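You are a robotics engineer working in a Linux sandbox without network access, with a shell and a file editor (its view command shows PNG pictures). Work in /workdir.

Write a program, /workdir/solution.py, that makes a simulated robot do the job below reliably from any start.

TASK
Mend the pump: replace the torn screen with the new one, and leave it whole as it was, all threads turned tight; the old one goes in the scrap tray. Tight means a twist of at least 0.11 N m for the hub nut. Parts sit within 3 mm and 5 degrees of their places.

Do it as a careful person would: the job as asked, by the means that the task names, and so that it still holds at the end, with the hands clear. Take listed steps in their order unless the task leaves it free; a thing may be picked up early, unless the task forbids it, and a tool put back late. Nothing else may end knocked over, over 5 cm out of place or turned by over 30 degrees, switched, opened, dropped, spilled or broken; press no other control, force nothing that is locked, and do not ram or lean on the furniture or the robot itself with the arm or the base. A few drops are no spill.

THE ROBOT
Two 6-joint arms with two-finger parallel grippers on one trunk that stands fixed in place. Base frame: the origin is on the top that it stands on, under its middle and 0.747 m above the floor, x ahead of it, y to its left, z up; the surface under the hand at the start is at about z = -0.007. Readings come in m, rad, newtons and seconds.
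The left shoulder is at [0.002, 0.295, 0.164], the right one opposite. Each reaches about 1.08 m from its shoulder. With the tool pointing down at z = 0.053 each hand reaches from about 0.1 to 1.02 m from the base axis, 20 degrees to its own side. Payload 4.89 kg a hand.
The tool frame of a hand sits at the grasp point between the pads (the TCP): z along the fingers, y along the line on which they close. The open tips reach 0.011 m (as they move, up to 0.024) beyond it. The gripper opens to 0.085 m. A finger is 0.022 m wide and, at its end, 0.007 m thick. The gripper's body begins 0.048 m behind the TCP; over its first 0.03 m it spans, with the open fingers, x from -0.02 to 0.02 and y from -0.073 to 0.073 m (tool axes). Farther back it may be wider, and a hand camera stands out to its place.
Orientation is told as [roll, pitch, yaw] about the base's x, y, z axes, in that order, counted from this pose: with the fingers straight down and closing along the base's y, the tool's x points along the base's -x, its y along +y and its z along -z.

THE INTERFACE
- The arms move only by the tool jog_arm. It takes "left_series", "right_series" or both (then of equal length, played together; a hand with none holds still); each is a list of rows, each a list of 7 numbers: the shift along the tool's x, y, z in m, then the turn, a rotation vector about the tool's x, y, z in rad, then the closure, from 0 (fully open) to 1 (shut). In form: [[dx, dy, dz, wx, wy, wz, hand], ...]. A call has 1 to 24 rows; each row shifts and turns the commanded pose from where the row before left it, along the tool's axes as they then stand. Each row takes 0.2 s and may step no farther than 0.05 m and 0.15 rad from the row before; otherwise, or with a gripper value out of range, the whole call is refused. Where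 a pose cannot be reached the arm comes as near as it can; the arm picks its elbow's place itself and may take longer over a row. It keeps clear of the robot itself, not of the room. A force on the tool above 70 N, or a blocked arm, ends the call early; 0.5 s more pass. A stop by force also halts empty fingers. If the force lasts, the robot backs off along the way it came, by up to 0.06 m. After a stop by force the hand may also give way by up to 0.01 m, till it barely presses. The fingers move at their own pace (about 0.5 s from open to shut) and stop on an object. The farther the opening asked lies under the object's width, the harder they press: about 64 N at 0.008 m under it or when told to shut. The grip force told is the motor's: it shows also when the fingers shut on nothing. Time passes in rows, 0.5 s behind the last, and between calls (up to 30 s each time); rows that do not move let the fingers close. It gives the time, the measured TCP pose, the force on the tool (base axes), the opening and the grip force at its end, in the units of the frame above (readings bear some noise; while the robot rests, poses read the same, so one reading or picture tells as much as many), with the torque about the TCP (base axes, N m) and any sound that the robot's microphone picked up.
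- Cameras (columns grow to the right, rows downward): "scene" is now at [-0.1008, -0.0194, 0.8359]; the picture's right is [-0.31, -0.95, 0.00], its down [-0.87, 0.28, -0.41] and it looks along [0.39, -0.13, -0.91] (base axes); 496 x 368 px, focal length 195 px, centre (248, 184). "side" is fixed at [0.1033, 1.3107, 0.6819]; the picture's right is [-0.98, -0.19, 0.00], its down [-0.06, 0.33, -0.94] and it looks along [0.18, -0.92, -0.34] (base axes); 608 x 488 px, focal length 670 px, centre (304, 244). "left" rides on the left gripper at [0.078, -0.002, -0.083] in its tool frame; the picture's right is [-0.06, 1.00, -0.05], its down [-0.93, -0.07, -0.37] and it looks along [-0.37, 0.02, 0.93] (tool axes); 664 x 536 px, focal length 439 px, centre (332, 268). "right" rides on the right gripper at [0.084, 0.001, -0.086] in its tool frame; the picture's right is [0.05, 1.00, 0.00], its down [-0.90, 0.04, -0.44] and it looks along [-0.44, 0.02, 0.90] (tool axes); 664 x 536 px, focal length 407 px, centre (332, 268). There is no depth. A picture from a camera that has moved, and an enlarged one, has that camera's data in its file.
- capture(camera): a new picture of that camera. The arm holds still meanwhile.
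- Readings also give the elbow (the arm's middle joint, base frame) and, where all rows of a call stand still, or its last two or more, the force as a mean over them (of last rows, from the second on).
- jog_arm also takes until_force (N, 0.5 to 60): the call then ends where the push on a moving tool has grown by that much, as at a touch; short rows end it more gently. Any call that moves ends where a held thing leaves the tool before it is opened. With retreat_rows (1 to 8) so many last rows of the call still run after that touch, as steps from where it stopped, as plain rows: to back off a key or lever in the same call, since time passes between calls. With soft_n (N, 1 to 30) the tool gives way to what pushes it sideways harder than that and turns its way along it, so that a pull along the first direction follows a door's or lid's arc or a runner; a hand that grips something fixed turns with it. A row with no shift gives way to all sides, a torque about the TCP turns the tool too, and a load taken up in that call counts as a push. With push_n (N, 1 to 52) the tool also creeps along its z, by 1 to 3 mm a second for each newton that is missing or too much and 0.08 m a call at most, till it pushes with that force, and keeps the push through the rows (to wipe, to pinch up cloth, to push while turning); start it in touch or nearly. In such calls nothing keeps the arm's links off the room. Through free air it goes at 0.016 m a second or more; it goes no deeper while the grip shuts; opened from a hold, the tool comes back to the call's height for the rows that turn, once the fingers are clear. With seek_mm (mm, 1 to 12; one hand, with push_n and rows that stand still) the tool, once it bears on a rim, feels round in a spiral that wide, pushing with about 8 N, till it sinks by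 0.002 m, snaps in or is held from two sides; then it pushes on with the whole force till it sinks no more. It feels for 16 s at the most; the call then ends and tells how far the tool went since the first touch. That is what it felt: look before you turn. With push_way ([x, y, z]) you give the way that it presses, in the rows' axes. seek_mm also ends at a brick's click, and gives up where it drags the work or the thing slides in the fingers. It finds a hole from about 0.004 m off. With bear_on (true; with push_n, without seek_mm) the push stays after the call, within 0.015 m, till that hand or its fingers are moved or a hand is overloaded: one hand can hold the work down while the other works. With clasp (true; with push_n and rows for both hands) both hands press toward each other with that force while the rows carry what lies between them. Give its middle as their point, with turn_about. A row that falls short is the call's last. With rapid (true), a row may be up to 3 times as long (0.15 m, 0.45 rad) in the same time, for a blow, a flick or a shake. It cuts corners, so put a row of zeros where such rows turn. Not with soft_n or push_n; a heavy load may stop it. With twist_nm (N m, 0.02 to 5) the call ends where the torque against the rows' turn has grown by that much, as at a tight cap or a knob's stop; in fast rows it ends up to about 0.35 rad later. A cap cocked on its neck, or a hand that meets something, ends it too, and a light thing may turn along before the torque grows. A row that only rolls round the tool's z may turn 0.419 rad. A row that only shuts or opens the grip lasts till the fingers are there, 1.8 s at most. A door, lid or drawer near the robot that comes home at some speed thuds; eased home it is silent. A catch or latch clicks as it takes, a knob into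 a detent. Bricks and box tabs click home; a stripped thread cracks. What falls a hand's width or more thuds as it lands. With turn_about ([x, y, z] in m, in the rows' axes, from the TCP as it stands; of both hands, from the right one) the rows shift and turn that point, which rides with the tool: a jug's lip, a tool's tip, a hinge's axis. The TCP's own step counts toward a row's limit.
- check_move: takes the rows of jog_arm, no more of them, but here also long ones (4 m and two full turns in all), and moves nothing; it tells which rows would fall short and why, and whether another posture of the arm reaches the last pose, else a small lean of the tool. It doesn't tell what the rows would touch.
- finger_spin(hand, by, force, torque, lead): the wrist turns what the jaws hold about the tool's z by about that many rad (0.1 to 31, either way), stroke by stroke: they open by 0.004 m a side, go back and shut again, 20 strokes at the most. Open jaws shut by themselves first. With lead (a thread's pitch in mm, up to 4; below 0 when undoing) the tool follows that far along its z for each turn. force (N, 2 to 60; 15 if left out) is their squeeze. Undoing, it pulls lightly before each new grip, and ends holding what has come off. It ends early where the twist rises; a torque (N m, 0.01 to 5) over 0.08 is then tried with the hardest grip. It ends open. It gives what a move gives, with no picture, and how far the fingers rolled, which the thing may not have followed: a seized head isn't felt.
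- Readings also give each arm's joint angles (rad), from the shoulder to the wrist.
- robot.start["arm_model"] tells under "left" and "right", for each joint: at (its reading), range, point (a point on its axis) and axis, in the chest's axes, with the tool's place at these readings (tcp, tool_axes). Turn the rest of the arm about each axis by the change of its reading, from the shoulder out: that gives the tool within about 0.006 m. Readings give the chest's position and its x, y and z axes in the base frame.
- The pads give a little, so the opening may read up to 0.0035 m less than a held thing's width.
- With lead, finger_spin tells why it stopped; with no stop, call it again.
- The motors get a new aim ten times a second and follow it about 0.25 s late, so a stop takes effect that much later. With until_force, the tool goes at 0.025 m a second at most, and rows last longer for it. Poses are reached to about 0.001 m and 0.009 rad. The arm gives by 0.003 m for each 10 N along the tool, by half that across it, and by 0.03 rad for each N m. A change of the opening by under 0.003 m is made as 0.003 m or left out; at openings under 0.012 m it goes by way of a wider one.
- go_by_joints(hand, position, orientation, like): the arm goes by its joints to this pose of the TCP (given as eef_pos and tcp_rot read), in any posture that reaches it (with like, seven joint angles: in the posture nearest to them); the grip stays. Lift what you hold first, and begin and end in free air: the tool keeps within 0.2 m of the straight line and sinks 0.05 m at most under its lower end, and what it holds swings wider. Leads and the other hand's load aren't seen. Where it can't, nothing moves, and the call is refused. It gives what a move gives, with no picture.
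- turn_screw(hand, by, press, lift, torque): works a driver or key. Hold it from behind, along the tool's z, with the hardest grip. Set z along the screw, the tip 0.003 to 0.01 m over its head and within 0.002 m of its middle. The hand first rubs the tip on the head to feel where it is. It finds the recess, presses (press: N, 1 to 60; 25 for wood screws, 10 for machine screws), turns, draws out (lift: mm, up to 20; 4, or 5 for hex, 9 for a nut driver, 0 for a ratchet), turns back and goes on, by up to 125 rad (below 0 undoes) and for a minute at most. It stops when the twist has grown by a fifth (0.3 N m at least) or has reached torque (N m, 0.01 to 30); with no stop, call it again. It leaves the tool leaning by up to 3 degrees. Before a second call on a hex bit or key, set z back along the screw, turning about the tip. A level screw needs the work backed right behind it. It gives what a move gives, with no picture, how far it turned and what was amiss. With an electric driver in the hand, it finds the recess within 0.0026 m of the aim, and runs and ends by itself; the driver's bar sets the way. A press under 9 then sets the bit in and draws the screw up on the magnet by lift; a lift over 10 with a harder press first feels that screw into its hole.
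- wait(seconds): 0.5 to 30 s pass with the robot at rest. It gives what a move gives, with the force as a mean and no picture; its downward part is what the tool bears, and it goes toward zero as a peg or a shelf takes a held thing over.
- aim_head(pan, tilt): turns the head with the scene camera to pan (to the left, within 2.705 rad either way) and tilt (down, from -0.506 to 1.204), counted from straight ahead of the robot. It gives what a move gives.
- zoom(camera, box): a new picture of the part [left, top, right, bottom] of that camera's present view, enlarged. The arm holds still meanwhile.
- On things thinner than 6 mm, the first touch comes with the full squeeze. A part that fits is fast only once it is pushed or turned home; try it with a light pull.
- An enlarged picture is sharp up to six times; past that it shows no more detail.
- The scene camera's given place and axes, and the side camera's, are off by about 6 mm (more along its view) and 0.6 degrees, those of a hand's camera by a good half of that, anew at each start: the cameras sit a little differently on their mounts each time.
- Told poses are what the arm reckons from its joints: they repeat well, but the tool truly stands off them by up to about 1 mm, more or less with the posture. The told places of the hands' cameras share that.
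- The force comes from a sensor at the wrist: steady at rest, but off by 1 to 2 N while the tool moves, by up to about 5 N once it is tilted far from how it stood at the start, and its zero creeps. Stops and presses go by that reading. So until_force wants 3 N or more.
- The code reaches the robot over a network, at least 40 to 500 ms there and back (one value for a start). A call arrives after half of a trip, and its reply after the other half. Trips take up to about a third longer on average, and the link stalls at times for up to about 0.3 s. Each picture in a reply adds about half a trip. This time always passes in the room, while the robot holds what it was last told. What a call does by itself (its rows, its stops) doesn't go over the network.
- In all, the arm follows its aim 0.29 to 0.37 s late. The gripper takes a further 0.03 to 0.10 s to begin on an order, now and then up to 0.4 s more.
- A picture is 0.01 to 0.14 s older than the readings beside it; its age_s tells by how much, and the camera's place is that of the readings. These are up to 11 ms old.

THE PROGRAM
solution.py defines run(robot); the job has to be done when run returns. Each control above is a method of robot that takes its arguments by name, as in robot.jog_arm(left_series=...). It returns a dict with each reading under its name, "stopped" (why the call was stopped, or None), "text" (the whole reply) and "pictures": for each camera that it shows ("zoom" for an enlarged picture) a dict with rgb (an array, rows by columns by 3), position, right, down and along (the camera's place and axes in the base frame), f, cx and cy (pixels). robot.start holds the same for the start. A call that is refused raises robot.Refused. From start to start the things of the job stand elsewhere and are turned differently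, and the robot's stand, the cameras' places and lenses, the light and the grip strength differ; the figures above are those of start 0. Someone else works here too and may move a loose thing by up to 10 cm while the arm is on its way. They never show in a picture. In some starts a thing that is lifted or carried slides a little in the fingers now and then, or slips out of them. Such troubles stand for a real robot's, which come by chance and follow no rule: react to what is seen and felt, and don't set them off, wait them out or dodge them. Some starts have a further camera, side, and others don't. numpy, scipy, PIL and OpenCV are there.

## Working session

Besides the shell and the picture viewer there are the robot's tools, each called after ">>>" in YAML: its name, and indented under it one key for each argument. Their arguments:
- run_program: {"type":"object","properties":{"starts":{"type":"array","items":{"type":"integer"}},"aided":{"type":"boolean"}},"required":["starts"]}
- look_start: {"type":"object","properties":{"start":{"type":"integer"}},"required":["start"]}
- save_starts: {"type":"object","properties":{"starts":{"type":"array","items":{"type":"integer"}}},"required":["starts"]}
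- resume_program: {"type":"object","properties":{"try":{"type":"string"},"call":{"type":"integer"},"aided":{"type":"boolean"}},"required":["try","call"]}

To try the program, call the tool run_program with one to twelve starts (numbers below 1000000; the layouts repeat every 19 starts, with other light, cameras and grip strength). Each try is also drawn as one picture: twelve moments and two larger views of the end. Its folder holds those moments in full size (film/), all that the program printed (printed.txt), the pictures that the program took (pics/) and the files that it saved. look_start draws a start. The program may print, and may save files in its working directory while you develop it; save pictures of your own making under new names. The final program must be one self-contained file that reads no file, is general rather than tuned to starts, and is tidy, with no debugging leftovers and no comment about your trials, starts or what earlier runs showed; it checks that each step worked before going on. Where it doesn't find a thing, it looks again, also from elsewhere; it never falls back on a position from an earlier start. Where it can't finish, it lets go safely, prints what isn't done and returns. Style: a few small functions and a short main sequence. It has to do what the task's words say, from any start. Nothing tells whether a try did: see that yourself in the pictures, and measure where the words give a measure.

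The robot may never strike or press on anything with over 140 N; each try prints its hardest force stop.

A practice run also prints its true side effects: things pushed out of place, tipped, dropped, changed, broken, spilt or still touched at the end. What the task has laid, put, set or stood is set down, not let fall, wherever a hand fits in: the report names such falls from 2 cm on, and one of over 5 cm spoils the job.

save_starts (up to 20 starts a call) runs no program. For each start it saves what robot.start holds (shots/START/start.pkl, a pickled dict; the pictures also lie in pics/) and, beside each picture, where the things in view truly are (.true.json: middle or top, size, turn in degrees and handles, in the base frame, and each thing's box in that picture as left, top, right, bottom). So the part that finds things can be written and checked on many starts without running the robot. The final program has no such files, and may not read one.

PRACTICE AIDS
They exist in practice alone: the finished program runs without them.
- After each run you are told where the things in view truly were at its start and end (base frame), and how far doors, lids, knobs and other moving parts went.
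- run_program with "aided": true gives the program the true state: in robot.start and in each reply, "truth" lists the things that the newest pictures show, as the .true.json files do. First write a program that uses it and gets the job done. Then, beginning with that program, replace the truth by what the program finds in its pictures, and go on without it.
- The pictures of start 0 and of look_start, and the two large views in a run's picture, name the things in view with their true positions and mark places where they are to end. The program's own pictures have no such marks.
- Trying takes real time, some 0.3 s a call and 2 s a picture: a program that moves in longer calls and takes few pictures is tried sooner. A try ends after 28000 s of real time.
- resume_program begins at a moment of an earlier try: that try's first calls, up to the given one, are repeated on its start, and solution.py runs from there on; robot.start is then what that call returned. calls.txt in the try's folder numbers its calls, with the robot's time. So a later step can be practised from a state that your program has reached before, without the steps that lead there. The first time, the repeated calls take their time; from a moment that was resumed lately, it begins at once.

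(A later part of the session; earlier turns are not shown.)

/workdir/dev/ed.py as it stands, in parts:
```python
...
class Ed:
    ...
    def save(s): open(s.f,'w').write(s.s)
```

>>> run_program:
  starts: [73,74,75,76,77,78,79,80,81,82,83,84]
  aided: false

```text
start 73: the program ran to its end; ended at 935 s after 573 calls; force stops 0; side effects: none; picture: runs/045_start73/film.png
truly, at the start (base frame, m): pump housing middle [0.244, 0.114, 0.073], turned -161.0 degrees; new screen middle [0.287, 0.382, 0.0], turned -96.0 degrees; filter guard middle [0.243, 0.114, 0.081], turned -161.0 degrees; spray arm middle [0.243, 0.114, 0.115], turned -161.0 degrees; hub nut middle [0.243, 0.114, 0.136], turned 113.0 degrees; spindle cap middle [0.243, 0.114, 0.155], turned -161.0 degrees; torn screen middle [0.243, 0.114, 0.062], turned -161.0 degrees; scrap tray top [0.288, -0.162, -0.005], turned -83.0 degrees; leaflet middle [0.576, 0.173, 0.126], turned -103.0 degrees; instant noodle cup middle [0.505, 0.556, 0.041], turned -82.0 degrees
truly, at the end (base frame, m): pump housing middle [0.244, 0.114, 0.073], turned -161.0 degrees; new screen middle [0.244, 0.115, 0.062], turned -176.0 degrees; filter guard middle [0.244, 0.114, 0.081], turned -161.0 degrees; spray arm middle [0.243, 0.114, 0.115], turned -160.0 degrees; hub nut middle [0.244, 0.114, 0.134], turned -141.0 degrees; spindle cap middle [0.244, 0.114, 0.155], turned -163.0 degrees; torn screen middle [0.291, -0.161, 0.004], turned -89.0 degrees; scrap tray top [0.288, -0.162, -0.005], turned -83.0 degrees
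The pump is mended.

start 74: the program ran to its end; ended at 937 s after 538 calls; force stops 0; side effects: none; picture: runs/045_start74/film.png
truly, at the start (base frame, m): pump housing middle [0.369, 0.107, 0.08], turned -117.0 degrees; new screen middle [0.23, -0.105, 0.004], turned -169.0 degrees; filter guard middle [0.368, 0.107, 0.089], turned -117.0 degrees; spray arm middle [0.368, 0.107, 0.124], turned -117.0 degrees; hub nut middle [0.368, 0.107, 0.146], turned 174.0 degrees; spindle cap middle [0.368, 0.107, 0.166], turned -117.0 degrees; torn screen middle [0.368, 0.107, 0.069], turned -117.0 degrees; scrap tray top [0.259, 0.408, -0.001], turned -85.0 degrees; leaflet middle [0.589, 0.099, 0.123], turned -92.0 degrees; soda can middle [0.575, 0.464, 0.056], turned -2.0 degrees
truly, at the end (base frame, m): pump housing middle [0.368, 0.107, 0.08], turned -117.0 degrees; new screen middle [0.367, 0.107, 0.069], turned 137.0 degrees; filter guard middle [0.367, 0.107, 0.089], turned -118.0 degrees; spray arm middle [0.367, 0.107, 0.124], turned -116.0 degrees; hub nut middle [0.367, 0.107, 0.144], turned -129.0 degrees; spindle cap middle [0.367, 0.107, 0.166], turned -116.0 degrees; torn screen middle [0.26, 0.406, 0.008], turned -77.0 degrees; scrap tray top [0.259, 0.408, -0.001], turned -85.0 degrees
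The pump is mended.

start 75: the program ran to its end; ended at 933 s after 633 calls; force stops 0; side effects: none; picture: runs/045_start75/film.png
truly, at the start (base frame, m): pump housing middle [0.254, 0.06, 0.074], turned -75.0 degrees; new screen middle [0.187, 0.269, 0.006], turned -51.0 degrees; filter guard middle [0.253, 0.06, 0.082], turned -75.0 degrees; spray arm middle [0.253, 0.06, 0.114], turned -75.0 degrees; torn screen middle [0.253, 0.06, 0.065], turned -75.0 degrees; scrap tray top [0.264, -0.176, 0.002], turned -92.0 degrees; leaflet middle [0.563, 0.188, 0.122], turned -96.0 degrees; scrap tray middle [0.264, -0.176, 0.01], turned -92.0 degrees; cereal box middle [0.319, -0.512, 0.138], turned 51.0 degrees
truly, at the end (base frame, m): pump housing middle [0.254, 0.06, 0.074], turned -75.0 degrees; new screen middle [0.254, 0.059, 0.065], turned -97.0 degrees; filter guard middle [0.254, 0.06, 0.082], turned -75.0 degrees; spray arm middle [0.253, 0.059, 0.114], turned -75.0 degrees; hub nut middle [0.253, 0.06, 0.132], turned -37.0 degrees; spindle cap middle [0.253, 0.06, 0.152], turned -76.0 degrees; torn screen middle [0.265, -0.179, 0.01], turned -13.0 degrees; scrap tray top [0.264, -0.176, 0.002], turned -92.0 degrees
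The pump is mended.

start 76: the program ran to its end; ended at 926 s after 563 calls; force stops 0; side effects: none; picture: runs/045_start76/film.png
truly, at the start (base frame, m): pump housing middle [0.295, -0.122, 0.07], turned -169.0 degrees; new screen middle [0.256, -0.363, 0.001], turned 129.0 degrees; filter guard middle [0.295, -0.121, 0.078], turned -169.0 degrees; spray arm middle [0.295, -0.121, 0.11], turned -169.0 degrees; spindle cap middle [0.295, -0.121, 0.148], turned -169.0 degrees; torn screen middle [0.295, -0.121, 0.06], turned -169.0 degrees; scrap tray top [0.231, 0.128, -0.003], turned -84.0 degrees; leaflet middle [0.563, -0.075, 0.128], turned -73.0 degrees; cereal box middle [0.381, -0.657, 0.133], turned -99.0 degrees
truly, at the end (base frame, m): pump housing middle [0.295, -0.122, 0.07], turned -169.0 degrees; new screen middle [0.295, -0.121, 0.06], turned -172.0 degrees; filter guard middle [0.295, -0.121, 0.078], turned -169.0 degrees; spray arm middle [0.295, -0.121, 0.11], turned -168.0 degrees; hub nut middle [0.295, -0.121, 0.128], turned -87.0 degrees; spindle cap middle [0.295, -0.121, 0.148], turned -168.0 degrees; torn screen middle [0.233, 0.127, 0.005], turned 159.0 degrees; scrap tray top [0.231, 0.128, -0.003], turned -84.0 degrees
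The pump is mended.

start 77: the program ran to its end; ended at 991 s after 521 calls; force stops 0; side effects: none; picture: runs/045_start77/film.png
truly, at the start (base frame, m): pump housing middle [0.275, 0.004, 0.085], turned 128.0 degrees; new screen middle [0.203, -0.276, 0.008], turned -150.0 degrees; filter guard middle [0.275, 0.005, 0.093], turned 128.0 degrees; spray arm middle [0.275, 0.005, 0.129], turned 128.0 degrees; hub nut middle [0.275, 0.005, 0.151], turned -162.0 degrees; spindle cap middle [0.275, 0.005, 0.171], turned 128.0 degrees; torn screen middle [0.275, 0.005, 0.073], turned 128.0 degrees; scrap tray top [0.124, 0.187, 0.002], turned 94.0 degrees
truly, at the end (base frame, m): pump housing middle [0.273, 0.007, 0.085], turned 129.0 degrees; new screen middle [0.274, 0.008, 0.073], turned 99.0 degrees; filter guard middle [0.274, 0.007, 0.093], turned 129.0 degrees; spray arm middle [0.274, 0.007, 0.129], turned 128.0 degrees; hub nut middle [0.274, 0.007, 0.149], turned 115.0 degrees; spindle cap middle [0.274, 0.007, 0.171], turned 128.0 degrees; torn screen middle [0.122, 0.19, 0.012], turned -168.0 degrees; scrap tray top [0.124, 0.187, 0.002], turned 94.0 degrees
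The pump is mended.

start 78: the program ran to its end; ended at 973 s after 588 calls; force stops 0; side effects: none; picture: runs/045_start78/film.png
truly, at the start (base frame, m): pump housing middle [0.314, 0.101, 0.077], turned -83.0 degrees; new screen middle [0.237, -0.111, 0.007], turned 121.0 degrees; filter guard middle [0.313, 0.101, 0.086], turned -83.0 degrees; spray arm middle [0.313, 0.101, 0.119], turned -83.0 degrees; hub nut middle [0.313, 0.101, 0.137], turned -83.0 degrees; spindle cap middle [0.313, 0.101, 0.157], turned -83.0 degrees; torn screen middle [0.313, 0.101, 0.067], turned -83.0 degrees; scrap tray top [0.307, 0.382, 0.002], turned -97.0 degrees; leaflet middle [0.594, 0.241, 0.124], turned -95.0 degrees; scrap tray middle [0.307, 0.382, 0.01], turned -97.0 degrees
truly, at the end (base frame, m): pump housing middle [0.311, 0.103, 0.077], turned -83.0 degrees; new screen middle [0.31, 0.103, 0.067], turned 58.0 degrees; filter guard middle [0.31, 0.103, 0.086], turned -83.0 degrees; spray arm middle [0.31, 0.104, 0.119], turned -83.0 degrees; hub nut middle [0.31, 0.103, 0.137], turned 17.0 degrees; spindle cap middle [0.31, 0.103, 0.157], turned -83.0 degrees; torn screen middle [0.307, 0.381, 0.011], turned 14.0 degrees; scrap tray top [0.307, 0.382, 0.002], turned -97.0 degrees
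The pump is mended.

start 79: the program ran to its end; ended at 983 s after 603 calls; force stops 0; side effects: none; picture: runs/045_start79/film.png
truly, at the start (base frame, m): pump housing middle [0.181, 0.167, 0.075], turned -76.0 degrees; new screen middle [0.343, 0.41, 0.008], turned 55.0 degrees; filter guard middle [0.18, 0.167, 0.083], turned -76.0 degrees; spray arm middle [0.18, 0.167, 0.115], turned -76.0 degrees; hub nut middle [0.18, 0.167, 0.132], turned -76.0 degrees; spindle cap middle [0.18, 0.167, 0.152], turned -76.0 degrees; torn screen middle [0.18, 0.167, 0.066], turned -76.0 degrees; scrap tray top [0.329, -0.032, 0.004], turned -94.0 degrees; leaflet middle [0.627, 0.364, 0.123], turned -101.0 degrees
truly, at the end (base frame, m): pump housing middle [0.181, 0.167, 0.075], turned -76.0 degrees; new screen middle [0.181, 0.167, 0.066], turned 34.0 degrees; filter guard middle [0.18, 0.167, 0.083], turned -76.0 degrees; spray arm middle [0.18, 0.167, 0.115], turned -77.0 degrees; hub nut middle [0.18, 0.167, 0.132], turned 40.0 degrees; spindle cap middle [0.18, 0.167, 0.152], turned -80.0 degrees; torn screen middle [0.332, -0.034, 0.012], turned -56.0 degrees; scrap tray top [0.329, -0.032, 0.004], turned -94.0 degrees
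The pump is mended.

start 80: the program ran to its end; ended at 973 s after 534 calls; force stops 0; side effects: none; picture: runs/045_start80/film.png
truly, at the start (base frame, m): pump housing middle [0.192, 0.061, 0.077], turned -74.0 degrees; new screen middle [0.078, 0.261, 0.0], turned -19.0 degrees; filter guard middle [0.191, 0.061, 0.086], turned -74.0 degrees; spray arm middle [0.191, 0.061, 0.122], turned -74.0 degrees; hub nut middle [0.191, 0.061, 0.143], turned -130.0 degrees; spindle cap middle [0.191, 0.061, 0.164], turned -74.0 degrees; torn screen middle [0.191, 0.061, 0.066], turned -74.0 degrees; scrap tray top [0.273, -0.133, -0.005], turned -92.0 degrees; soda can middle [0.537, -0.257, 0.052], turned 90.0 degrees; leaflet middle [0.525, 0.204, 0.117], turned -72.0 degrees
truly, at the end (base frame, m): pump housing middle [0.192, 0.062, 0.077], turned -74.0 degrees; new screen middle [0.191, 0.062, 0.066], turned -10.0 degrees; filter guard middle [0.191, 0.062, 0.086], turned -74.0 degrees; spray arm middle [0.191, 0.062, 0.122], turned -74.0 degrees; hub nut middle [0.191, 0.061, 0.141], turned -155.0 degrees; spindle cap middle [0.191, 0.061, 0.164], turned -76.0 degrees; torn screen middle [0.275, -0.133, 0.004], turned -50.0 degrees; scrap tray top [0.273, -0.133, -0.005], turned -92.0 degrees
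The pump is mended.

start 81: the program ran to its end; ended at 1088 s after 766 calls; force stops 0; side effects: none; picture: runs/045_start81/film.png
truly, at the start (base frame, m): pump housing middle [0.289, 0.062, 0.076], turned -82.0 degrees; new screen middle [0.262, 0.293, 0.007], turned 145.0 degrees; filter guard middle [0.288, 0.062, 0.084], turned -82.0 degrees; spray arm middle [0.288, 0.062, 0.116], turned -82.0 degrees; hub nut middle [0.288, 0.062, 0.134], turned 9.0 degrees; spindle cap middle [0.288, 0.062, 0.154], turned -82.0 degrees; torn screen middle [0.288, 0.062, 0.066], turned -82.0 degrees; scrap tray top [0.181, -0.212, 0.002], turned -90.0 degrees; soda can middle [0.562, 0.424, 0.059], turned 76.0 degrees; leaflet middle [0.526, 0.04, 0.125], turned -80.0 degrees; honey jar middle [0.322, 0.482, 0.046], turned 118.0 degrees
truly, at the end (base frame, m): pump housing middle [0.289, 0.062, 0.076], turned -82.0 degrees; new screen middle [0.289, 0.061, 0.066], turned 45.0 degrees; filter guard middle [0.289, 0.062, 0.084], turned -82.0 degrees; spray arm middle [0.288, 0.062, 0.116], turned -81.0 degrees; hub nut middle [0.288, 0.062, 0.134], turned -175.0 degrees; spindle cap middle [0.323, 0.539, 0.008], turned 31.0 degrees; torn screen middle [0.182, -0.213, 0.011], turned 7.0 degrees; scrap tray top [0.181, -0.212, 0.002], turned -90.0 degrees
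cap: it slipped out of the fingers
cap: the cap is not to be seen
cap: the cap is not to be seen
cap: the cap is not to be seen
cap: the cap is not to be seen
cap: the cap is not to be seen
Stopped because every try with the cap failed. Not done: press on the cap.

start 82: the program ran to its end; ended at 1097 s after 618 calls; force stops 0; side effects: none; picture: runs/045_start82/film.png
truly, at the start (base frame, m): pump housing middle [0.154, 0.099, 0.07], turned -89.0 degrees; new screen middle [0.321, 0.325, 0.003], turned -47.0 degrees; filter guard middle [0.153, 0.099, 0.078], turned -89.0 degrees; spray arm middle [0.153, 0.099, 0.11], turned -89.0 degrees; torn screen middle [0.153, 0.099, 0.061], turned -89.0 degrees; leaflet middle [0.56, 0.138, 0.121], turned -77.0 degrees
truly, at the end (base frame, m): pump housing middle [0.154, 0.099, 0.07], turned -89.0 degrees; new screen middle [0.153, 0.099, 0.061], turned -153.0 degrees; filter guard middle [0.153, 0.099, 0.078], turned -89.0 degrees; spray arm middle [0.153, 0.099, 0.11], turned -90.0 degrees; hub nut middle [0.153, 0.099, 0.127], turned 169.0 degrees; spindle cap middle [0.156, 0.152, 0.124], turned -123.0 degrees; torn screen middle [0.254, -0.12, 0.007], turned 13.0 degrees; scrap tray top [0.252, -0.121, -0.001], turned -82.0 degrees
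cap: it slipped out of the fingers
cap: the cap does not snap home
cap: the cap does not snap home
cap: the cap does not snap home
cap: the cap does not snap home
cap: the cap does not snap home
Stopped because every try with the cap failed. Not done: press on the cap.

start 83: the program ran to its end; ended at 945 s after 544 calls; force stops 0; side effects: none; picture: runs/045_start83/film.png
truly, at the start (base frame, m): pump housing middle [0.225, 0.152, 0.083], turned -100.0 degrees; new screen middle [0.327, 0.367, 0.007], turned 142.0 degrees; filter guard middle [0.224, 0.153, 0.092], turned -100.0 degrees; spray arm middle [0.224, 0.153, 0.128], turned -100.0 degrees; hub nut middle [0.224, 0.153, 0.149], turned 88.0 degrees; spindle cap middle [0.224, 0.153, 0.17], turned -100.0 degrees; torn screen middle [0.224, 0.153, 0.072], turned -100.0 degrees; scrap tray top [0.232, -0.075, 0.002], turned -94.0 degrees; ketchup bottle middle [0.464, -0.083, 0.093], turned -114.0 degrees; leaflet middle [0.606, 0.227, 0.124], turned -101.0 degrees
truly, at the end (base frame, m): pump housing middle [0.225, 0.152, 0.083], turned -100.0 degrees; new screen middle [0.224, 0.153, 0.072], turned 48.0 degrees; filter guard middle [0.224, 0.152, 0.092], turned -100.0 degrees; spray arm middle [0.224, 0.152, 0.128], turned -99.0 degrees; hub nut middle [0.224, 0.152, 0.147], turned -148.0 degrees; spindle cap middle [0.224, 0.152, 0.17], turned -89.0 degrees; torn screen middle [0.233, -0.076, 0.011], turned -74.0 degrees; scrap tray top [0.232, -0.075, 0.002], turned -94.0 degrees
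The pump is mended.

start 84: the program ran to its end; ended at 894 s after 545 calls; force stops 0; side effects: none; picture: runs/045_start84/film.png
truly, at the start (base frame, m): pump housing middle [0.424, 0.078, 0.079], turned -127.0 degrees; new screen middle [0.25, 0.347, 0.001], turned -32.0 degrees; filter guard middle [0.423, 0.079, 0.088], turned -127.0 degrees; spray arm middle [0.423, 0.079, 0.124], turned -127.0 degrees; hub nut middle [0.423, 0.079, 0.146], turned 50.0 degrees; spindle cap middle [0.423, 0.079, 0.167], turned -127.0 degrees; torn screen middle [0.423, 0.079, 0.068], turned -127.0 degrees; scrap tray top [0.293, -0.149, -0.004], turned -92.0 degrees; paper towel roll middle [0.465, 0.383, 0.131], turned -133.0 degrees; leaflet middle [0.677, 0.157, 0.119], turned -95.0 degrees; scrap tray middle [0.293, -0.149, 0.004], turned -92.0 degrees
truly, at the end (base frame, m): pump housing middle [0.424, 0.078, 0.079], turned -127.0 degrees; new screen middle [0.424, 0.078, 0.068], turned -66.0 degrees; filter guard middle [0.424, 0.079, 0.088], turned -127.0 degrees; spray arm middle [0.424, 0.079, 0.124], turned -127.0 degrees; hub nut middle [0.423, 0.079, 0.144], turned 85.0 degrees; spindle cap middle [0.423, 0.079, 0.167], turned -122.0 degrees; torn screen middle [0.294, -0.151, 0.005], turned -65.0 degrees; scrap tray top [0.293, -0.149, -0.004], turned -92.0 degrees; paper towel roll middle [0.465, 0.383, 0.131], turned -133.0 degrees
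The pump is mended.
```

View /workdir/runs/045_start81/film.png

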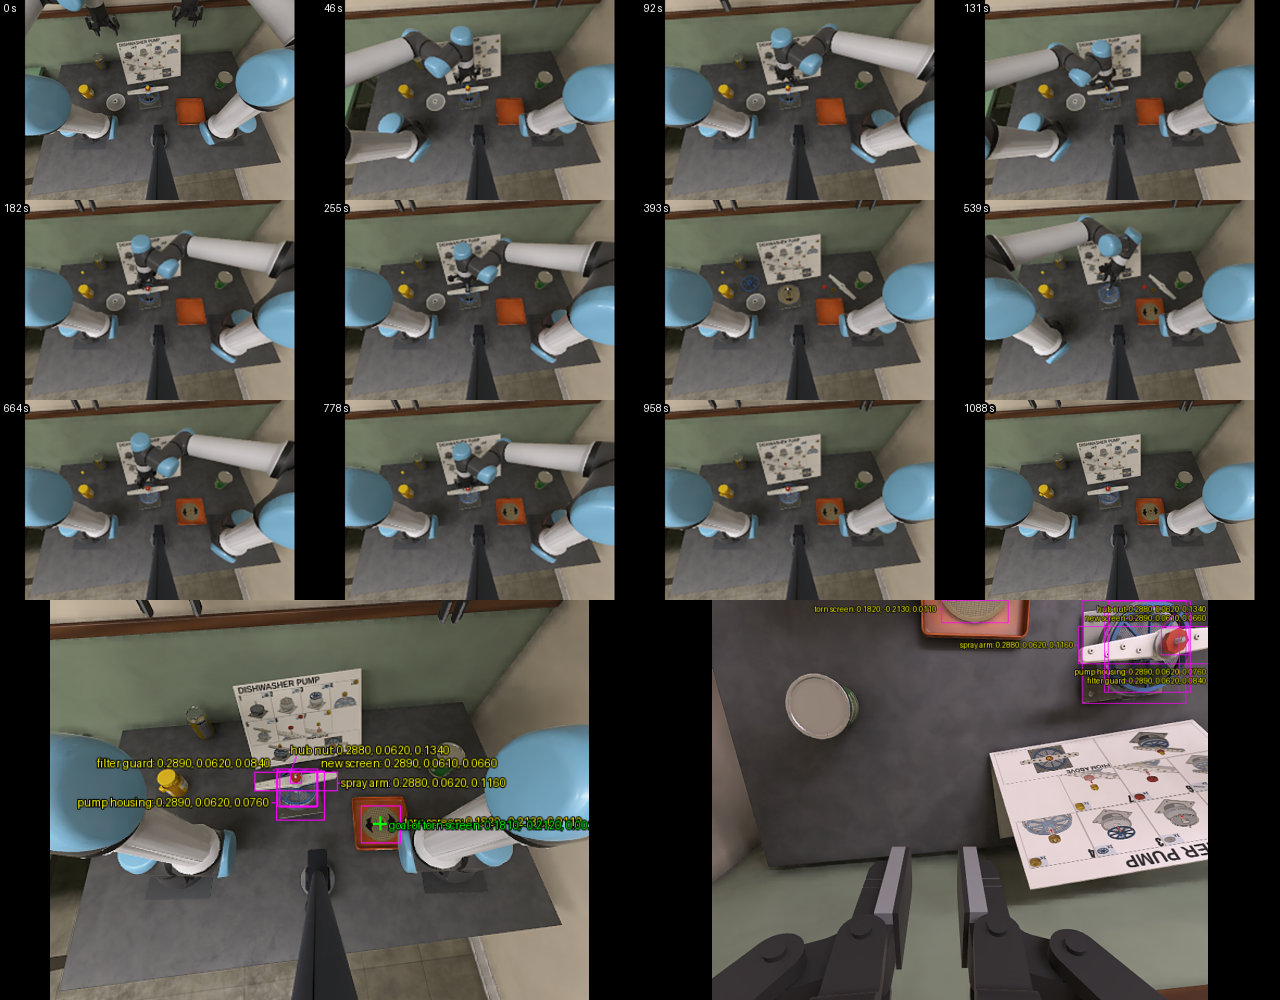

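View /workdir/runs/045_start82/film.png

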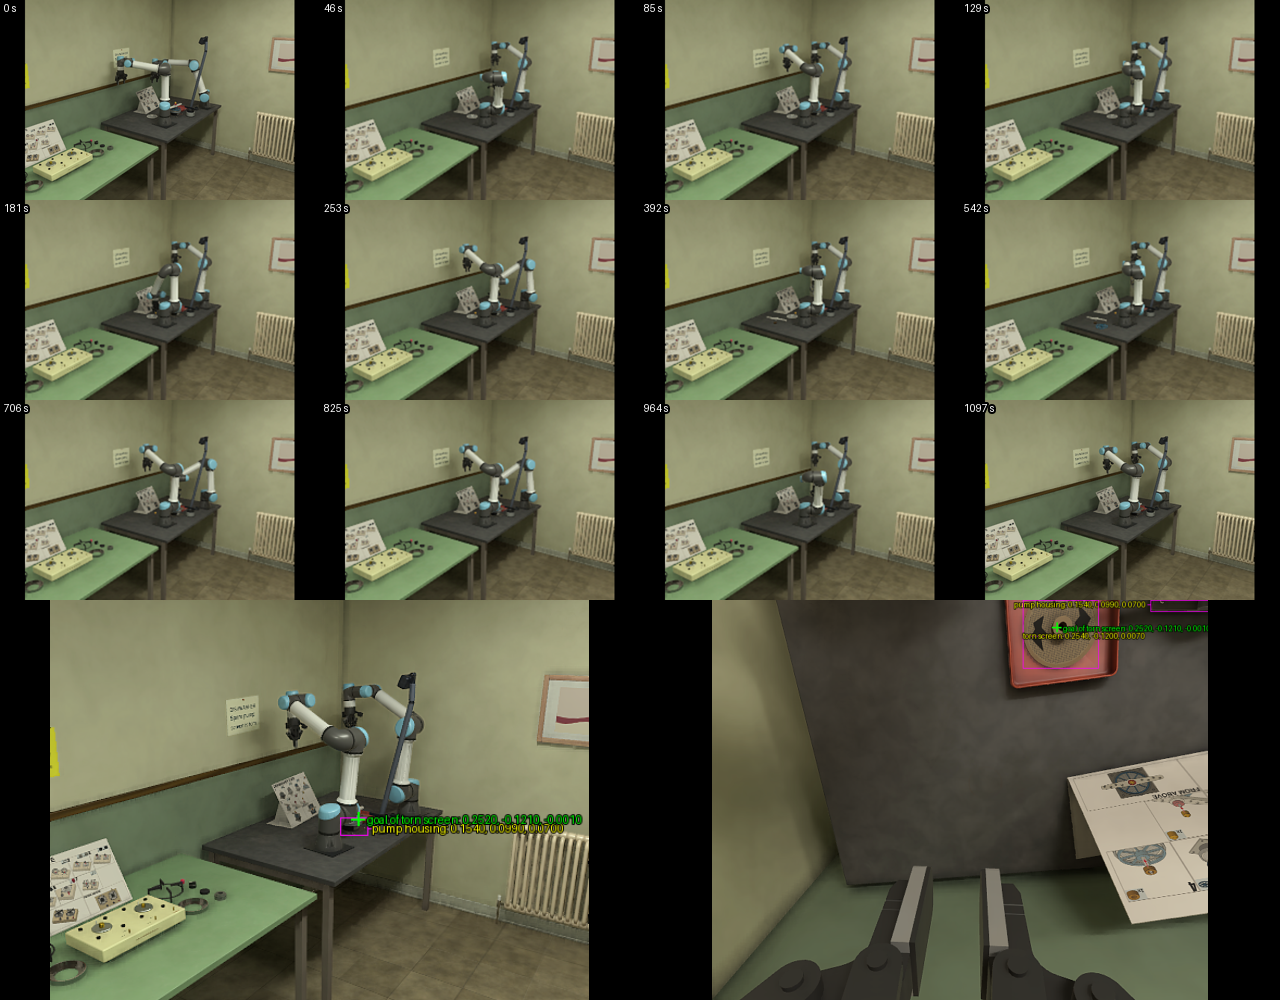

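```bash
cd /workdir; ls runs/045_start81 runs/045_start81/pics | tail -150 | tr '\n' ' '; echo; ls runs/045_start82/pics | tail -30 | tr '\n' ' '; echo; sed -n 1,5p runs/045_start81/calls.txt | cut -c1-300
```

```text
324_left.json 324_left.png 331_left.json 331_left.png 343_left.json 343_left.png 350_left.json 350_left.png 357_left.json 357_left.png 367_left.json 367_left.png 374_left.json 374_left.png 381_right.json 381_right.png 387_right.json 387_right.png 399_right.json 399_right.png 407_right.json 407_right.png 412_right.json 412_right.png 424_right.json 424_right.png 430_right.json 430_right.png 432_right.json 432_right.png 439_right.json 439_right.png 449_right.json 449_right.png 455_right.json 455_right.png 462_right.json 462_right.png 636_right.json 636_right.png 648_left.json 648_left.png 654_left.json 654_left.png 666_left.json 666_left.png 670_left.json 670_left.png 672_left.json 672_left.png 674_left.json 674_left.png 676_left.json 676_left.png 679_right.json 679_right.png 681_right.json 681_right.png 683_right.json 683_right.png 685_right.json 685_right.png 691_left.json 691_left.png 697_left.json 697_left.png 701_left.json 701_left.png 704_left.json 704_left.png 706_left.json 706_left.png 708_left.json 708_left.png 710_left.json 710_left.png 714_right.json 714_right.png 716_right.json 716_right.png 718_right.json 718_right.png 720_right.json 720_right.png 726_left.json 726_left.png 732_left.json 732_left.png 736_left.json 736_left.png 739_left.json 739_left.png 741_left.json 741_left.png 743_left.json 743_left.png 745_left.json 745_left.png 748_right.json 748_right.png 750_right.json 750_right.png 752_right.json 752_right.png 754_right.json 754_right.png 761_left.json 761_left.png 767_left.json 767_left.png 771_left.json 771_left.png 774_left.json 774_left.png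 776_left.json 776_left.png 778_left.json 778_left.png 780_left.json 780_left.png 783_right.json 783_right.png 785_right.json 785_right.png 787_right.json 787_right.png 789_right.json 789_right.png 795_left.json 795_left.png 801_left.json 801_left.png 806_left.json 806_left.png 809_left.json 809_left.png 811_left.json 811_left.png 813_left.json 813_left.png 815_left.json 815_left.png 818_right.json 818_right.png 820_right.json 820_right.png 822_right.json 822_right.png 824_right.json 824_right.png 
403_left.json 403_left.png 413_left.json 413_left.png 420_left.json 420_left.png 428_right.json 428_right.png 434_right.json 434_right.png 446_right.json 446_right.png 453_right.json 453_right.png 461_right.json 461_right.png 547_right.json 547_right.png 558_left.json 558_left.png 564_left.json 564_left.png 576_left.json 576_left.png 582_left.json 582_left.png 591_left.json 591_left.png 601_left.json 601_left.png 
1 1.7 s jog_arm
2 3.6 s jog_arm
3 4.5 s jog_arm
4 4.6 s capture
5 5.9 s jog_arm
```

```bash
cd /workdir && python3 - <<'E'
from PIL import Image
fs=['runs/045_start81/pics/654_left.png','runs/045_start81/pics/666_left.png','runs/045_start81/pics/670_left.png','runs/045_start81/pics/672_left.png',
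'runs/045_start82/pics/564_left.png','runs/045_start82/pics/576_left.png','runs/045_start82/pics/582_left.png','runs/045_start82/pics/591_left.png','runs/045_start82/pics/601_left.png']
W,H=498,402
m=Image.new('RGB',(3*W,3*H))
for i,f in enumerate(fs): m.paste(Image.open(f).resize((W,H)),((i%3)*W,(i//3)*H))
m.save('m.png')
E
sed -n 600,630p runs/045_start81/calls.txt | cut -c1-200 | tr '\n' ';'; echo; sed -n 535,570p runs/045_start82/calls.txt | cut -c1-200 | tr '\n' ';'; ls runs/045_start82
```

```text
600 892.6 s jog_arm;601 893.7 s jog_arm;602 896.4 s jog_arm;603 897.5 s jog_arm;604 899.0 s jog_arm;605 902.3 s jog_arm;606 903.4 s jog_arm;607 904.2 s jog_arm;608 905.1 s jog_arm;609 906.0 s jog_arm;610 907.3 s jog_arm;611 907.4 s capture;612 910.0 s jog_arm;613 910.9 s jog_arm;614 911.0 s capture;615 912.3 s jog_arm;616 912.4 s capture;617 914.3 s jog_arm;618 914.4 s capture;619 916.1 s jog_arm;620 916.2 s capture;621 917.9 s jog_arm;622 918.8 s jog_arm;623 918.9 s capture;624 920.2 s jog_arm;625 920.3 s capture;626 922.2 s jog_arm;627 922.3 s capture;628 923.9 s jog_arm;629 924.0 s capture;630 925.7 s jog_arm;
535 939.1 s jog_arm;536 940.3 s jog_arm;537 940.4 s capture;538 941.5 s jog_arm;539 942.7 s jog_arm;540 945.5 s jog_arm;541 946.7 s jog_arm;542 948.4 s jog_arm;543 951.8 s jog_arm;544 955.0 s jog_arm;545 956.6 s jog_arm;546 957.6 s jog_arm;547 957.7 s capture;548 959.9 s jog_arm;549 961.1 s jog_arm;550 962.1 s jog_arm;551 963.1 s jog_arm;552 964.3 s jog_arm;553 965.7 s jog_arm;554 969.7 s jog_arm;555 971.1 s jog_arm;556 972.5 s jog_arm;557 975.2 s jog_arm;558 977.0 s jog_arm;559 978.6 s jog_arm;560 981.5 s jog_arm;561 983.2 s jog_arm;562 984.8 s jog_arm;563 987.6 s jog_arm;564 989.4 s jog_arm;565 990.4 s jog_arm;566 991.4 s jog_arm;567 995.4 s jog_arm;568 996.8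 s jog_arm;569 998.2 s jog_arm;570 1001.1 s jog_arm;calls.txt
film
film.png
pics
printed.txt
solution.py
```

View /workdir/m.png

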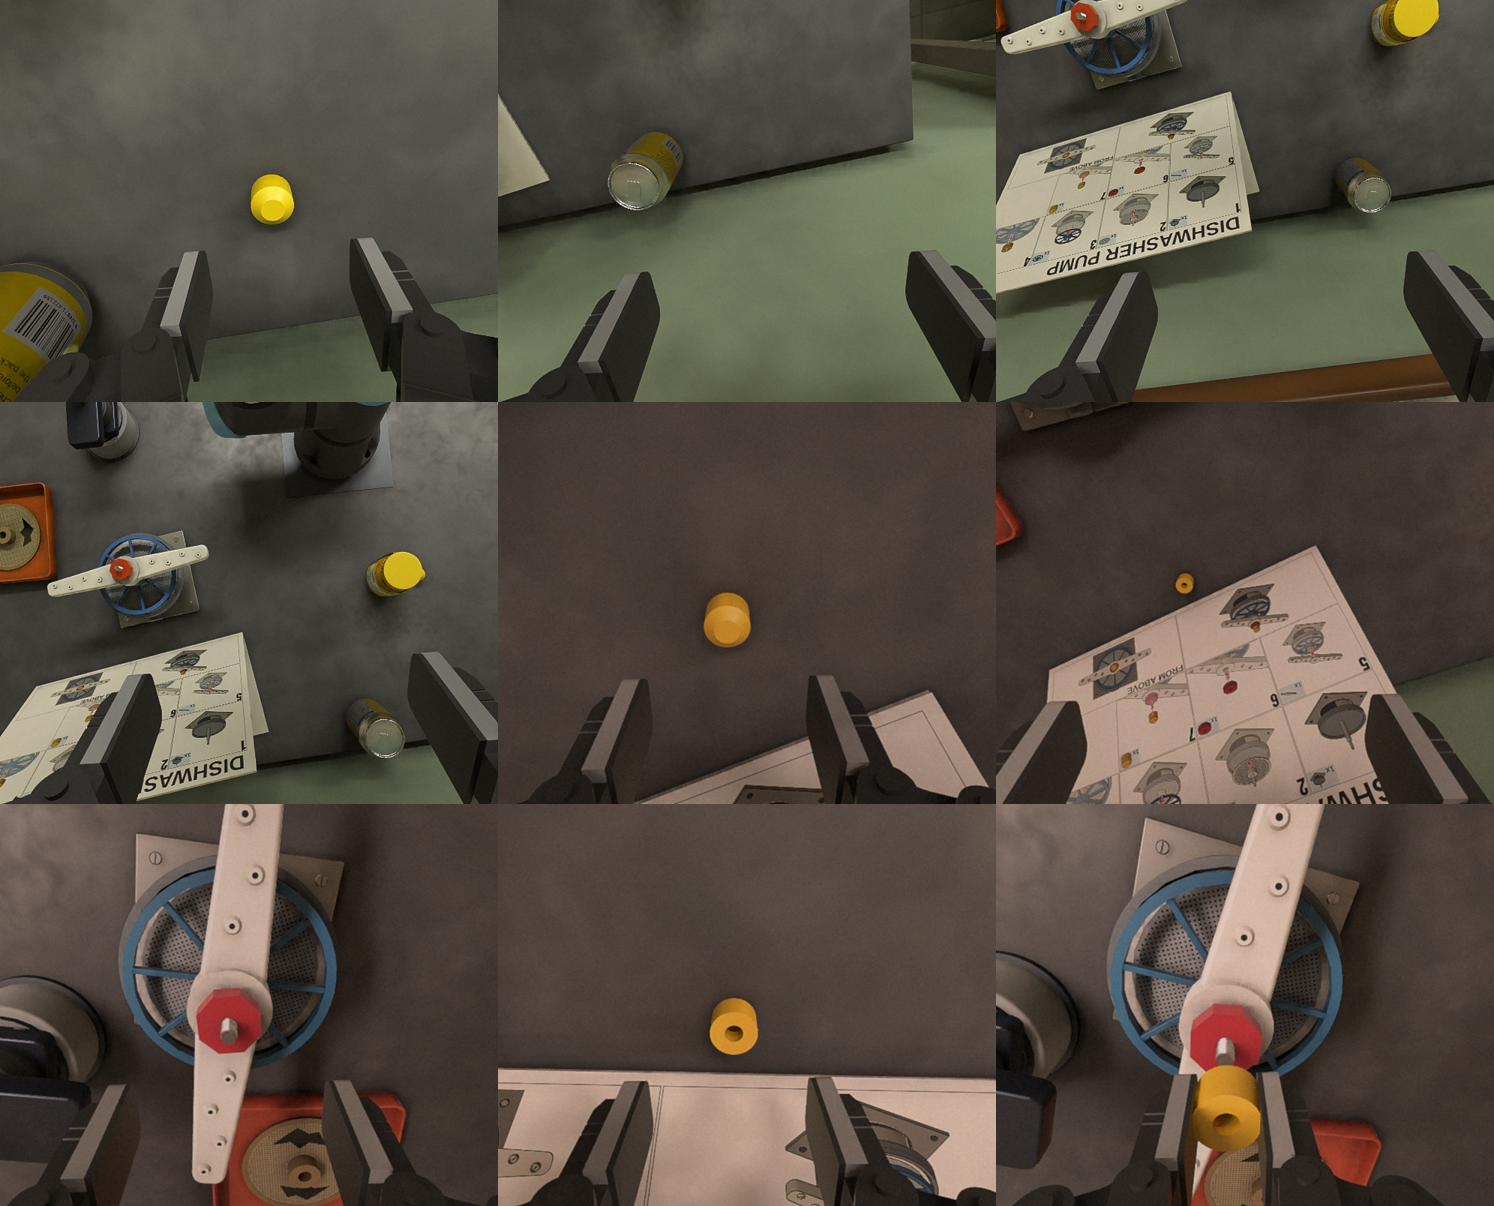

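```bash
cd /workdir && cat dev/mk.py; echo ------; cat dev/harness.py 2>/dev/null | head -90; ls dev; grep -l "slipped out" runs/*/printed.txt | tr '\n' ' '
```

```text
"""build solution.py: mk.py [RUN CALL NSTEPS [extra.py]]"""
import sys,pickle,re
src=open('/workdir/dev/main.py').read()+open('/workdir/dev/harness.py').read()
if len(sys.argv)>3:
    run,call,n=sys.argv[1],int(sys.argv[2]),int(sys.argv[3])
    log,states=pickle.load(open(f'/workdir/runs/{run}/log.pkl','rb'))
    k=sorted(states).index(call)
    steps=[(m[1],m[2]) for m in re.finditer(r"\(bench\.(\w+), '([\w ]+)'\)",src)][k:k+n]
    src+=f'''
def _run(robot):
    d,P,H,S=_pk.loads({states[call]!r}); _N[0]={call}
    robot.start=dict(robot.start,arm_model={{h['side']:{{'point':[[h['base'].real,h['base'].imag]]}} for h in H}})
    _T.update({{**{[l for l in log if l['n']<=call][-1]['truth']!r},**_T}}); _H0.append(_tr('housing'))
    b=Bench(robot); b.__dict__.update(d); by={{h.side:h for h in b.hands}}
    for h in H: by[h['side']].__dict__.update(h)
    b.hands=[by[h['side']] for h in H]; b.parts=pump_parts(b.scale)
    for n,p in P.items(): b.parts[n].__dict__.update(p,hand=by.get(p['hand']))
    b.stack=[b.parts[n] for n in S]
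    _test(b)
def _test(b):
    for s,n in {steps!r}: b.persist(getattr(b,s),n)
'''
    for f in sys.argv[4:]: src+=open(f).read()
elif len(sys.argv)>1: src+=open(sys.argv[1]).read()
open('/workdir/solution.py','w').write(src)
compile(src,'solution.py','exec')
------


# ======================= DEV HARNESS =======================
import pickle as _pk, sys as _sys, time as _time
_NAMES={'cap':'spindle cap','nut':'hub nut','ring':'bearing ring','guard':'filter guard','housing':'pump housing'}
_PRESS=[]; _H0=[]; _HELD=[]; _T={}; _LOG=[]; _N=[0]; _B=[None]; _CLK=[0]; _STATES={}
class _Robot:
    def __init__(s,r): s._r=r; s.start=r.start; s.Refused=r.Refused; s._note(r.start)
    def _note(s,rep):
        if 'clock' in rep: _CLK[0]=rep['clock']
        for t in rep.get('truth',[]) or []:
            o=_T.get(t['name']); k='centre' if 'centre' in t else 'top'
            if o and k in o and np.hypot(*(np.array(o[k])-t[k])[:2])>0.008 and _B[0]:
                if not any(h.load and abs(complex(*h.read('eef_pos')[:2])-complex(*o[k][:2]))<0.03 for h in _B[0].hands):
                    print('   !! MOVED',_N[0],t['name'],o[k],'->',t[k],t.get('yaw'),t.get('tilt'))
            _T[t['name']]=t
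    def __getattr__(s,n):
        f=getattr(s._r,n)
        def g(**k):
            rep=f(**k); _N[0]+=1; s._note(rep)
            for l in rep['text'].split('\n'):
                if l.startswith('hardest press') and l not in _PRESS: _PRESS.append(l); print('   !! PRESS',_N[0],l,[(sd,rep.get(sd+'_eef_pos'),rep.get(sd+'_tcp_rot'),rep.get(sd+'_joint angles')) for sd in('left','right')])
                if l.startswith('heard') or 'out of reach' in l or 'since the first' in l: print('   |',_N[0],l[:200])
            if 'twist_nm' in k and (rep.get('stopped') or k['twist_nm']==1):
                sd='left' if 'left_series' in k else 'right'; print('      tw',_N[0],bool(rep.get('stopped')),'yaw',rep[sd+'_tcp_rot'][2],'Tz',rep[sd+'_torque'][2],'nut',_tr('nut')[1],'housing',_tr('housing')[1])
            if _HELD and _HELD[0].hand.load is None: _HELD.clear()
            if _HELD and 'left_width' in rep and _HELD[0] not in _B[0].stack:
                p=_HELD[0]; sd=p.hand.side; t=_tr(p.name)
                off=(np.array(t[0])-rep[sd+'_eef_pos']); o=complex(*off[:2])*np.exp(-1j*rep[sd+'_tcp_rot'][2]); v=np.array([o.real*1e3,o.imag*1e3,off[2]*1e3,t[2]])
                if len(_HELD)==1: _HELD.append(v)
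                elif abs(v-_HELD[1]).max()>3.2: print('   !! SLID',_N[0],p.name,np.round(v-_HELD[1],1).tolist(),'tcp z',rep[sd+'_eef_pos'][2]); _HELD[1]=v
            if rep.get('stopped') and 'asked' not in rep['stopped']: print('   | STOP',_N[0],rep['stopped'][:200])
            return rep
        return g
def _tr(name):
    t=_T.get(_NAMES.get(name,name))
    return (t['centre'],t['yaw'],t['tilt'],t['foot_top_z'][0]) if t and 'centre' in t else None
def _c(z): return '(%.4f,%.4f)'%(z.real,z.imag)
_match=match
def match(pic,part,near,z,span):
    s,xy=_match(pic,part,near,z,span)
    if span<0.25 and span!=0.1:
        t=_tr(part.name)
        print('     match',_N[0],part.name,'span',span,'score %.2f'%s,_c(xy),'err mm %s dz %.1f'%(np.round((xy-complex(*t[0][:2]))*1e3,1),(z-t[3])*1e3) if t else '')
        _LOG[-1].setdefault('m',[]).append((part.name,near,z,span,s,xy,_B[0].scale))
    return s,xy
_sil=silhouettes
def silhouettes(pic,part):
    for f in _sil(pic,part):
        if f[0]<0.002: print('     sil',_N[0],part.name,'%.2f'%(f[0]*1e3),_c(f[1]),'lying %d'%np.degrees(np.angle(f[2])) if f[2] else 'upright')
        yield f
_gt=grip_turn
def grip_turn(pic,part):
    a=_gt(pic,part); t=_tr(part.name)
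    print('     turn',part.name,'%.1f'%np.degrees(a),'err %.1f'%np.degrees(wrap(a-np.radians(t[1]+(22.5 if part.folds==8 else 0)),2*np.pi/part.folds)) if t else '')
    return a
_look=Hand.look
def _l(s):
    p=_look(s); q={k:v for k,v in p.items() if k!='rgb'}
    _LOG.append(dict(n=_N[0],side=s.side,pic=q,pose=s.pose(),truth=dict(_T),bias=s.camera_error.copy())); return p
Hand.look=_l
def _state():
    b=_B[0]; d={k:v for k,v in b.__dict__.items() if k not in('hands','parts','stack','pictures') and not callable(v)}
    P={n:{k:(v.side if k=='hand' and v else v) for k,v in p.__dict__.items() if k in('xy','z','turn','home','hand','laid')} for n,p in b.parts.items()}
    H=[{k:(v.copy() if hasattr(v,'shape') and v.shape else v) for k,v in h.__dict__.items() if k not in('robot','reply','unloaded','load')} for h in b.hands]
    return _pk.dumps((d,P,H,[p.name for p in b.stack]))
def _trace(cls,name):
    f=getattr(cls,name,None)
    if f is None: return
    def g(s,*a,**k):
        part=next((x for x in a if isinstance(x,Part)),None); hand=s if isinstance(s,Hand) else next((x for x in a if isinstance(x,Hand)),part and part.hand)
        if name=='measure': _H0.append(_tr('housing'))
        if name=='persist': _STATES[_N[0]]=_state(); print('== call',_N[0],'t',_CLK[0],a[0].__name__,a[1:])
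        t0=_time.process_time(); r=f(s,*a,**k)
        if name=='persist': return r
        if name=='close_on':
            _HELD[:]=[part]; t=_tr(part.name); off=np.array(t[0])-hand.read('eef_pos'); o=complex(*off[:2])*np.exp(-1j*hand.pose()[5]); _HELD.append(np.array([o.real*1e3,o.imag*1e3,off[2]*1e3,t[2]]))
        o=[('  ' if cls is Bench else '    ')+name,_N[0],part.name if part else '',hand.side if hand else '']
        if name=='spare_place': o+=['cost %.2f'%r[0],_c(r[1]),round(r[2],2)]
        elif name in('find_work','measure'): o+=[_c(s.pump),_c(s.tray),'z %.4f scale %.3f'%(s.z,s.scale),'cpu %.1f'%(_time.process_time()-t0),_tr('housing'),_T.get('pump housing',{}).get('size')]
        elif name=='calibrate': o+=[_c(s.pump),np.round(hand.camera_error*1e3,1),_tr('cap')]
        elif name=='sight_tray': o+=[_c(s.tray),_T.get('scrap tray')and(_T['scrap tray'].get('top') or _T['scrap tray'].get('centre'))]
        elif name=='search': o+=[r,_c(part.xy),'toppled',part.toppled and round(np.degrees(np.angle(part.toppled))),_tr(part.name)]
        else: o+=[r,'pose',np.round(hand.pose(),4).tolist(),'F',hand.read('contact_force').tolist(),'Tz',hand.read('torque')[2],'w',hand.read('width'),hand.read('grasp_force'),_tr(part.name) if part else '']
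        print(*o); return r
    g.__name__=name; setattr(cls,name,g)
for _n in 'persist find_work measure calibrate touch find_fallen search spare_place close_on stand_up lift thread_on set_down sight_tray let_go'.split(): _trace(Bench,_n)
_trace(Hand,'feel')
_st=Bench.strokes
def _s(s,nut,way):
armcases.pkl
ed.py
exp_reasm.py
harness.py
l.py
lib0.py
lib1.py
main.py
main_021.py
main_027.py
main_034.py
main_040.py
main_044.py
map0.py
mk.py
mont.py
p.sh
s.sh
silcases.pkl
t1.py
t_arm.py
t_arm2.py
t_sil.py
top.py
v.py
x.py
x_blk.py
x_cap.py
x_creep.py
x_drop.py
runs/040_start54/printed.txt runs/040_start55/printed.txt runs/042_start54/printed.txt runs/044_start63/printed.txt runs/045_start81/printed.txt runs/045_start82/printed.txt 
```

```bash
cd /workdir && grep -H -i "held thing" runs/*/printed.txt | sed 's/runs\///; s/\/printed.txt//; s/, /,/g' | cut -c1-230 | head -60
```

```text
009_start0:lift t 213.6 pos [ 0.2912 -0.1251  0.1162] err [  0.5   0.2 -89.8] rot [0.002 0.548 0.897] F [-4.1 -6.1 34.2] T [ 0.27 -0.04 -0.15] w 0.0123 63.9 stopped in row 3 (right hand): the held thing left the tool; the commande
010_start0:BAD t 214.7 pos [ 0.2986 -0.1155  0.205 ] err [ 0.5  0.4 -1. ] rot [0.005 0.55  0.9  ] F [ 0.7 -0.3 -0.3] T [ 0.02  0.07 -0.03] w 0.0 51.3 stopped in row 7 (right hand): the held thing left the tool; the commanded pose 
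010_start0:SystemError: stopped in row 7 (right hand): the held thing left the tool; the commanded pose is now the measured one
017_start0:   | STOP 236 stopped in row 11 (left hand): the held thing left the tool; the commanded pose is now the measured one
017_start0:torn screen: stopped in row 11 (left hand): the held thing left the tool; the commanded pose is now the measured one
017_start3:   | STOP 217 stopped in row 5 (left hand): the held thing left the tool; the commanded pose is now the measured one
017_start3:guard: stopped in row 5 (left hand): the held thing left the tool; the commanded pose is now the measured one
018_start12:   | STOP 329 stopped in row 5 (left hand): the held thing left the tool; the commanded pose is now the measured one
018_start12:spray arm: stopped in row 5 (left hand): the held thing left the tool; the commanded pose is now the measured one
022_start20:   | STOP 160 stopped in row 6 (left hand): the held thing left the tool; the commanded pose is now the measured one
022_start20:nut: stopped in row 6 (left hand): the held thing left the tool; the commanded pose is now the measured one
022_start20:   | STOP 189 stopped in row 6 (left hand): the held thing left the tool; the commanded pose is now the measured one
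022_start20:spray arm: stopped in row 6 (left hand): the held thing left the tool; the commanded pose is now the measured one
027_start34:   | STOP 275 stopped in row 5 (right hand): the held thing left the tool; the commanded pose is now the measured one
027_start34:new screen: stopped in row 5 (right hand): the held thing left the tool; the commanded pose is now the measured one
027_start37:   | STOP 190 stopped in row 5 (left hand): the held thing left the tool; the commanded pose is now the measured one
027_start37:spray arm: stopped in row 5 (left hand): the held thing left the tool; the commanded pose is now the measured one
027_start43:   | STOP 326 stopped in row 4 (right hand): the held thing left the tool; the commanded pose is now the measured one
027_start43:ring: stopped in row 4 (right hand): the held thing left the tool; the commanded pose is now the measured one
029_start43:   | STOP 327 stopped in row 5 (right hand): the held thing left the tool; the commanded pose is now the measured one
029_start43:ring: stopped in row 5 (right hand): the held thing left the tool; the commanded pose is now the measured one
030_start43:   | STOP 366 stopped in row 4 (right hand): the held thing left the tool; the commanded pose is now the measured one
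030_start43:TROUBLE stopped in row 4 (right hand): the held thing left the tool; the commanded pose is now the measured one
034_start41:   | STOP 329 stopped in row 13 (right hand): the held thing left the tool; the commanded pose is now the measured one
034_start41:guard: stopped in row 13 (right hand): the held thing left the tool; the commanded pose is now the measured one
034_start41:   | STOP 403 stopped in row 6 (right hand): the held thing left the tool; the commanded pose is now the measured one
034_start41:ring: stopped in row 6 (right hand): the held thing left the tool; the commanded pose is now the measured one
034_start46:   | STOP 287 stopped in row 1 (left hand): the held thing left the tool; the commanded pose is now the measured one
034_start46:new screen: stopped in row 1 (left hand): the held thing left the tool; the commanded pose is now the measured one
034_start46:   | STOP 313 stopped in row 11 (left hand): the held thing left the tool; the commanded pose is now the measured one
034_start46:new screen: stopped in row 11 (left hand): the held thing left the tool; the commanded pose is now the measured one
034_start50:   | STOP 293 stopped in row 5 (left hand): the held thing left the tool; the commanded pose is now the measured one
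034_start50:new screen: stopped in row 5 (left hand): the held thing left the tool; the commanded pose is now the measured one
034_start51:   | STOP 284 stopped in row 3 (right hand): the held thing left the tool; the commanded pose is now the measured one
034_start51:new screen: stopped in row 3 (right hand): the held thing left the tool; the commanded pose is now the measured one
037_start53:   | STOP 191 stopped in row 3 (right hand): the held thing left the tool; the commanded pose is now the measured one
037_start53:<run_path>.Trouble: stopped in row 3 (right hand): the held thing left the tool; the commanded pose is now the measured one
040_start54:   | STOP 196 stopped in row 8 (right hand): the held thing left the tool; the commanded pose is now the measured one
040_start54:   | STOP 233 stopped in row 5 (right hand): the held thing left the tool; the commanded pose is now the measured one
040_start54:   | STOP 316 stopped in row 10 (right hand): the held thing left the tool; the commanded pose is now the measured one
040_start54:   | STOP 452 stopped in row 13 (right hand): the held thing left the tool; the commanded pose is now the measured one
040_start55:   | STOP 324 stopped in row 12 (left hand): the held thing left the tool; the commanded pose is now the measured one
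042_start54:   | STOP 461 stopped in row 3 (right hand): the held thing left the tool; the commanded pose is now the measured one
044_start63:   | STOP 371 stopped in row 13 (left hand): the held thing left the tool; the commanded pose is now the measured one
```

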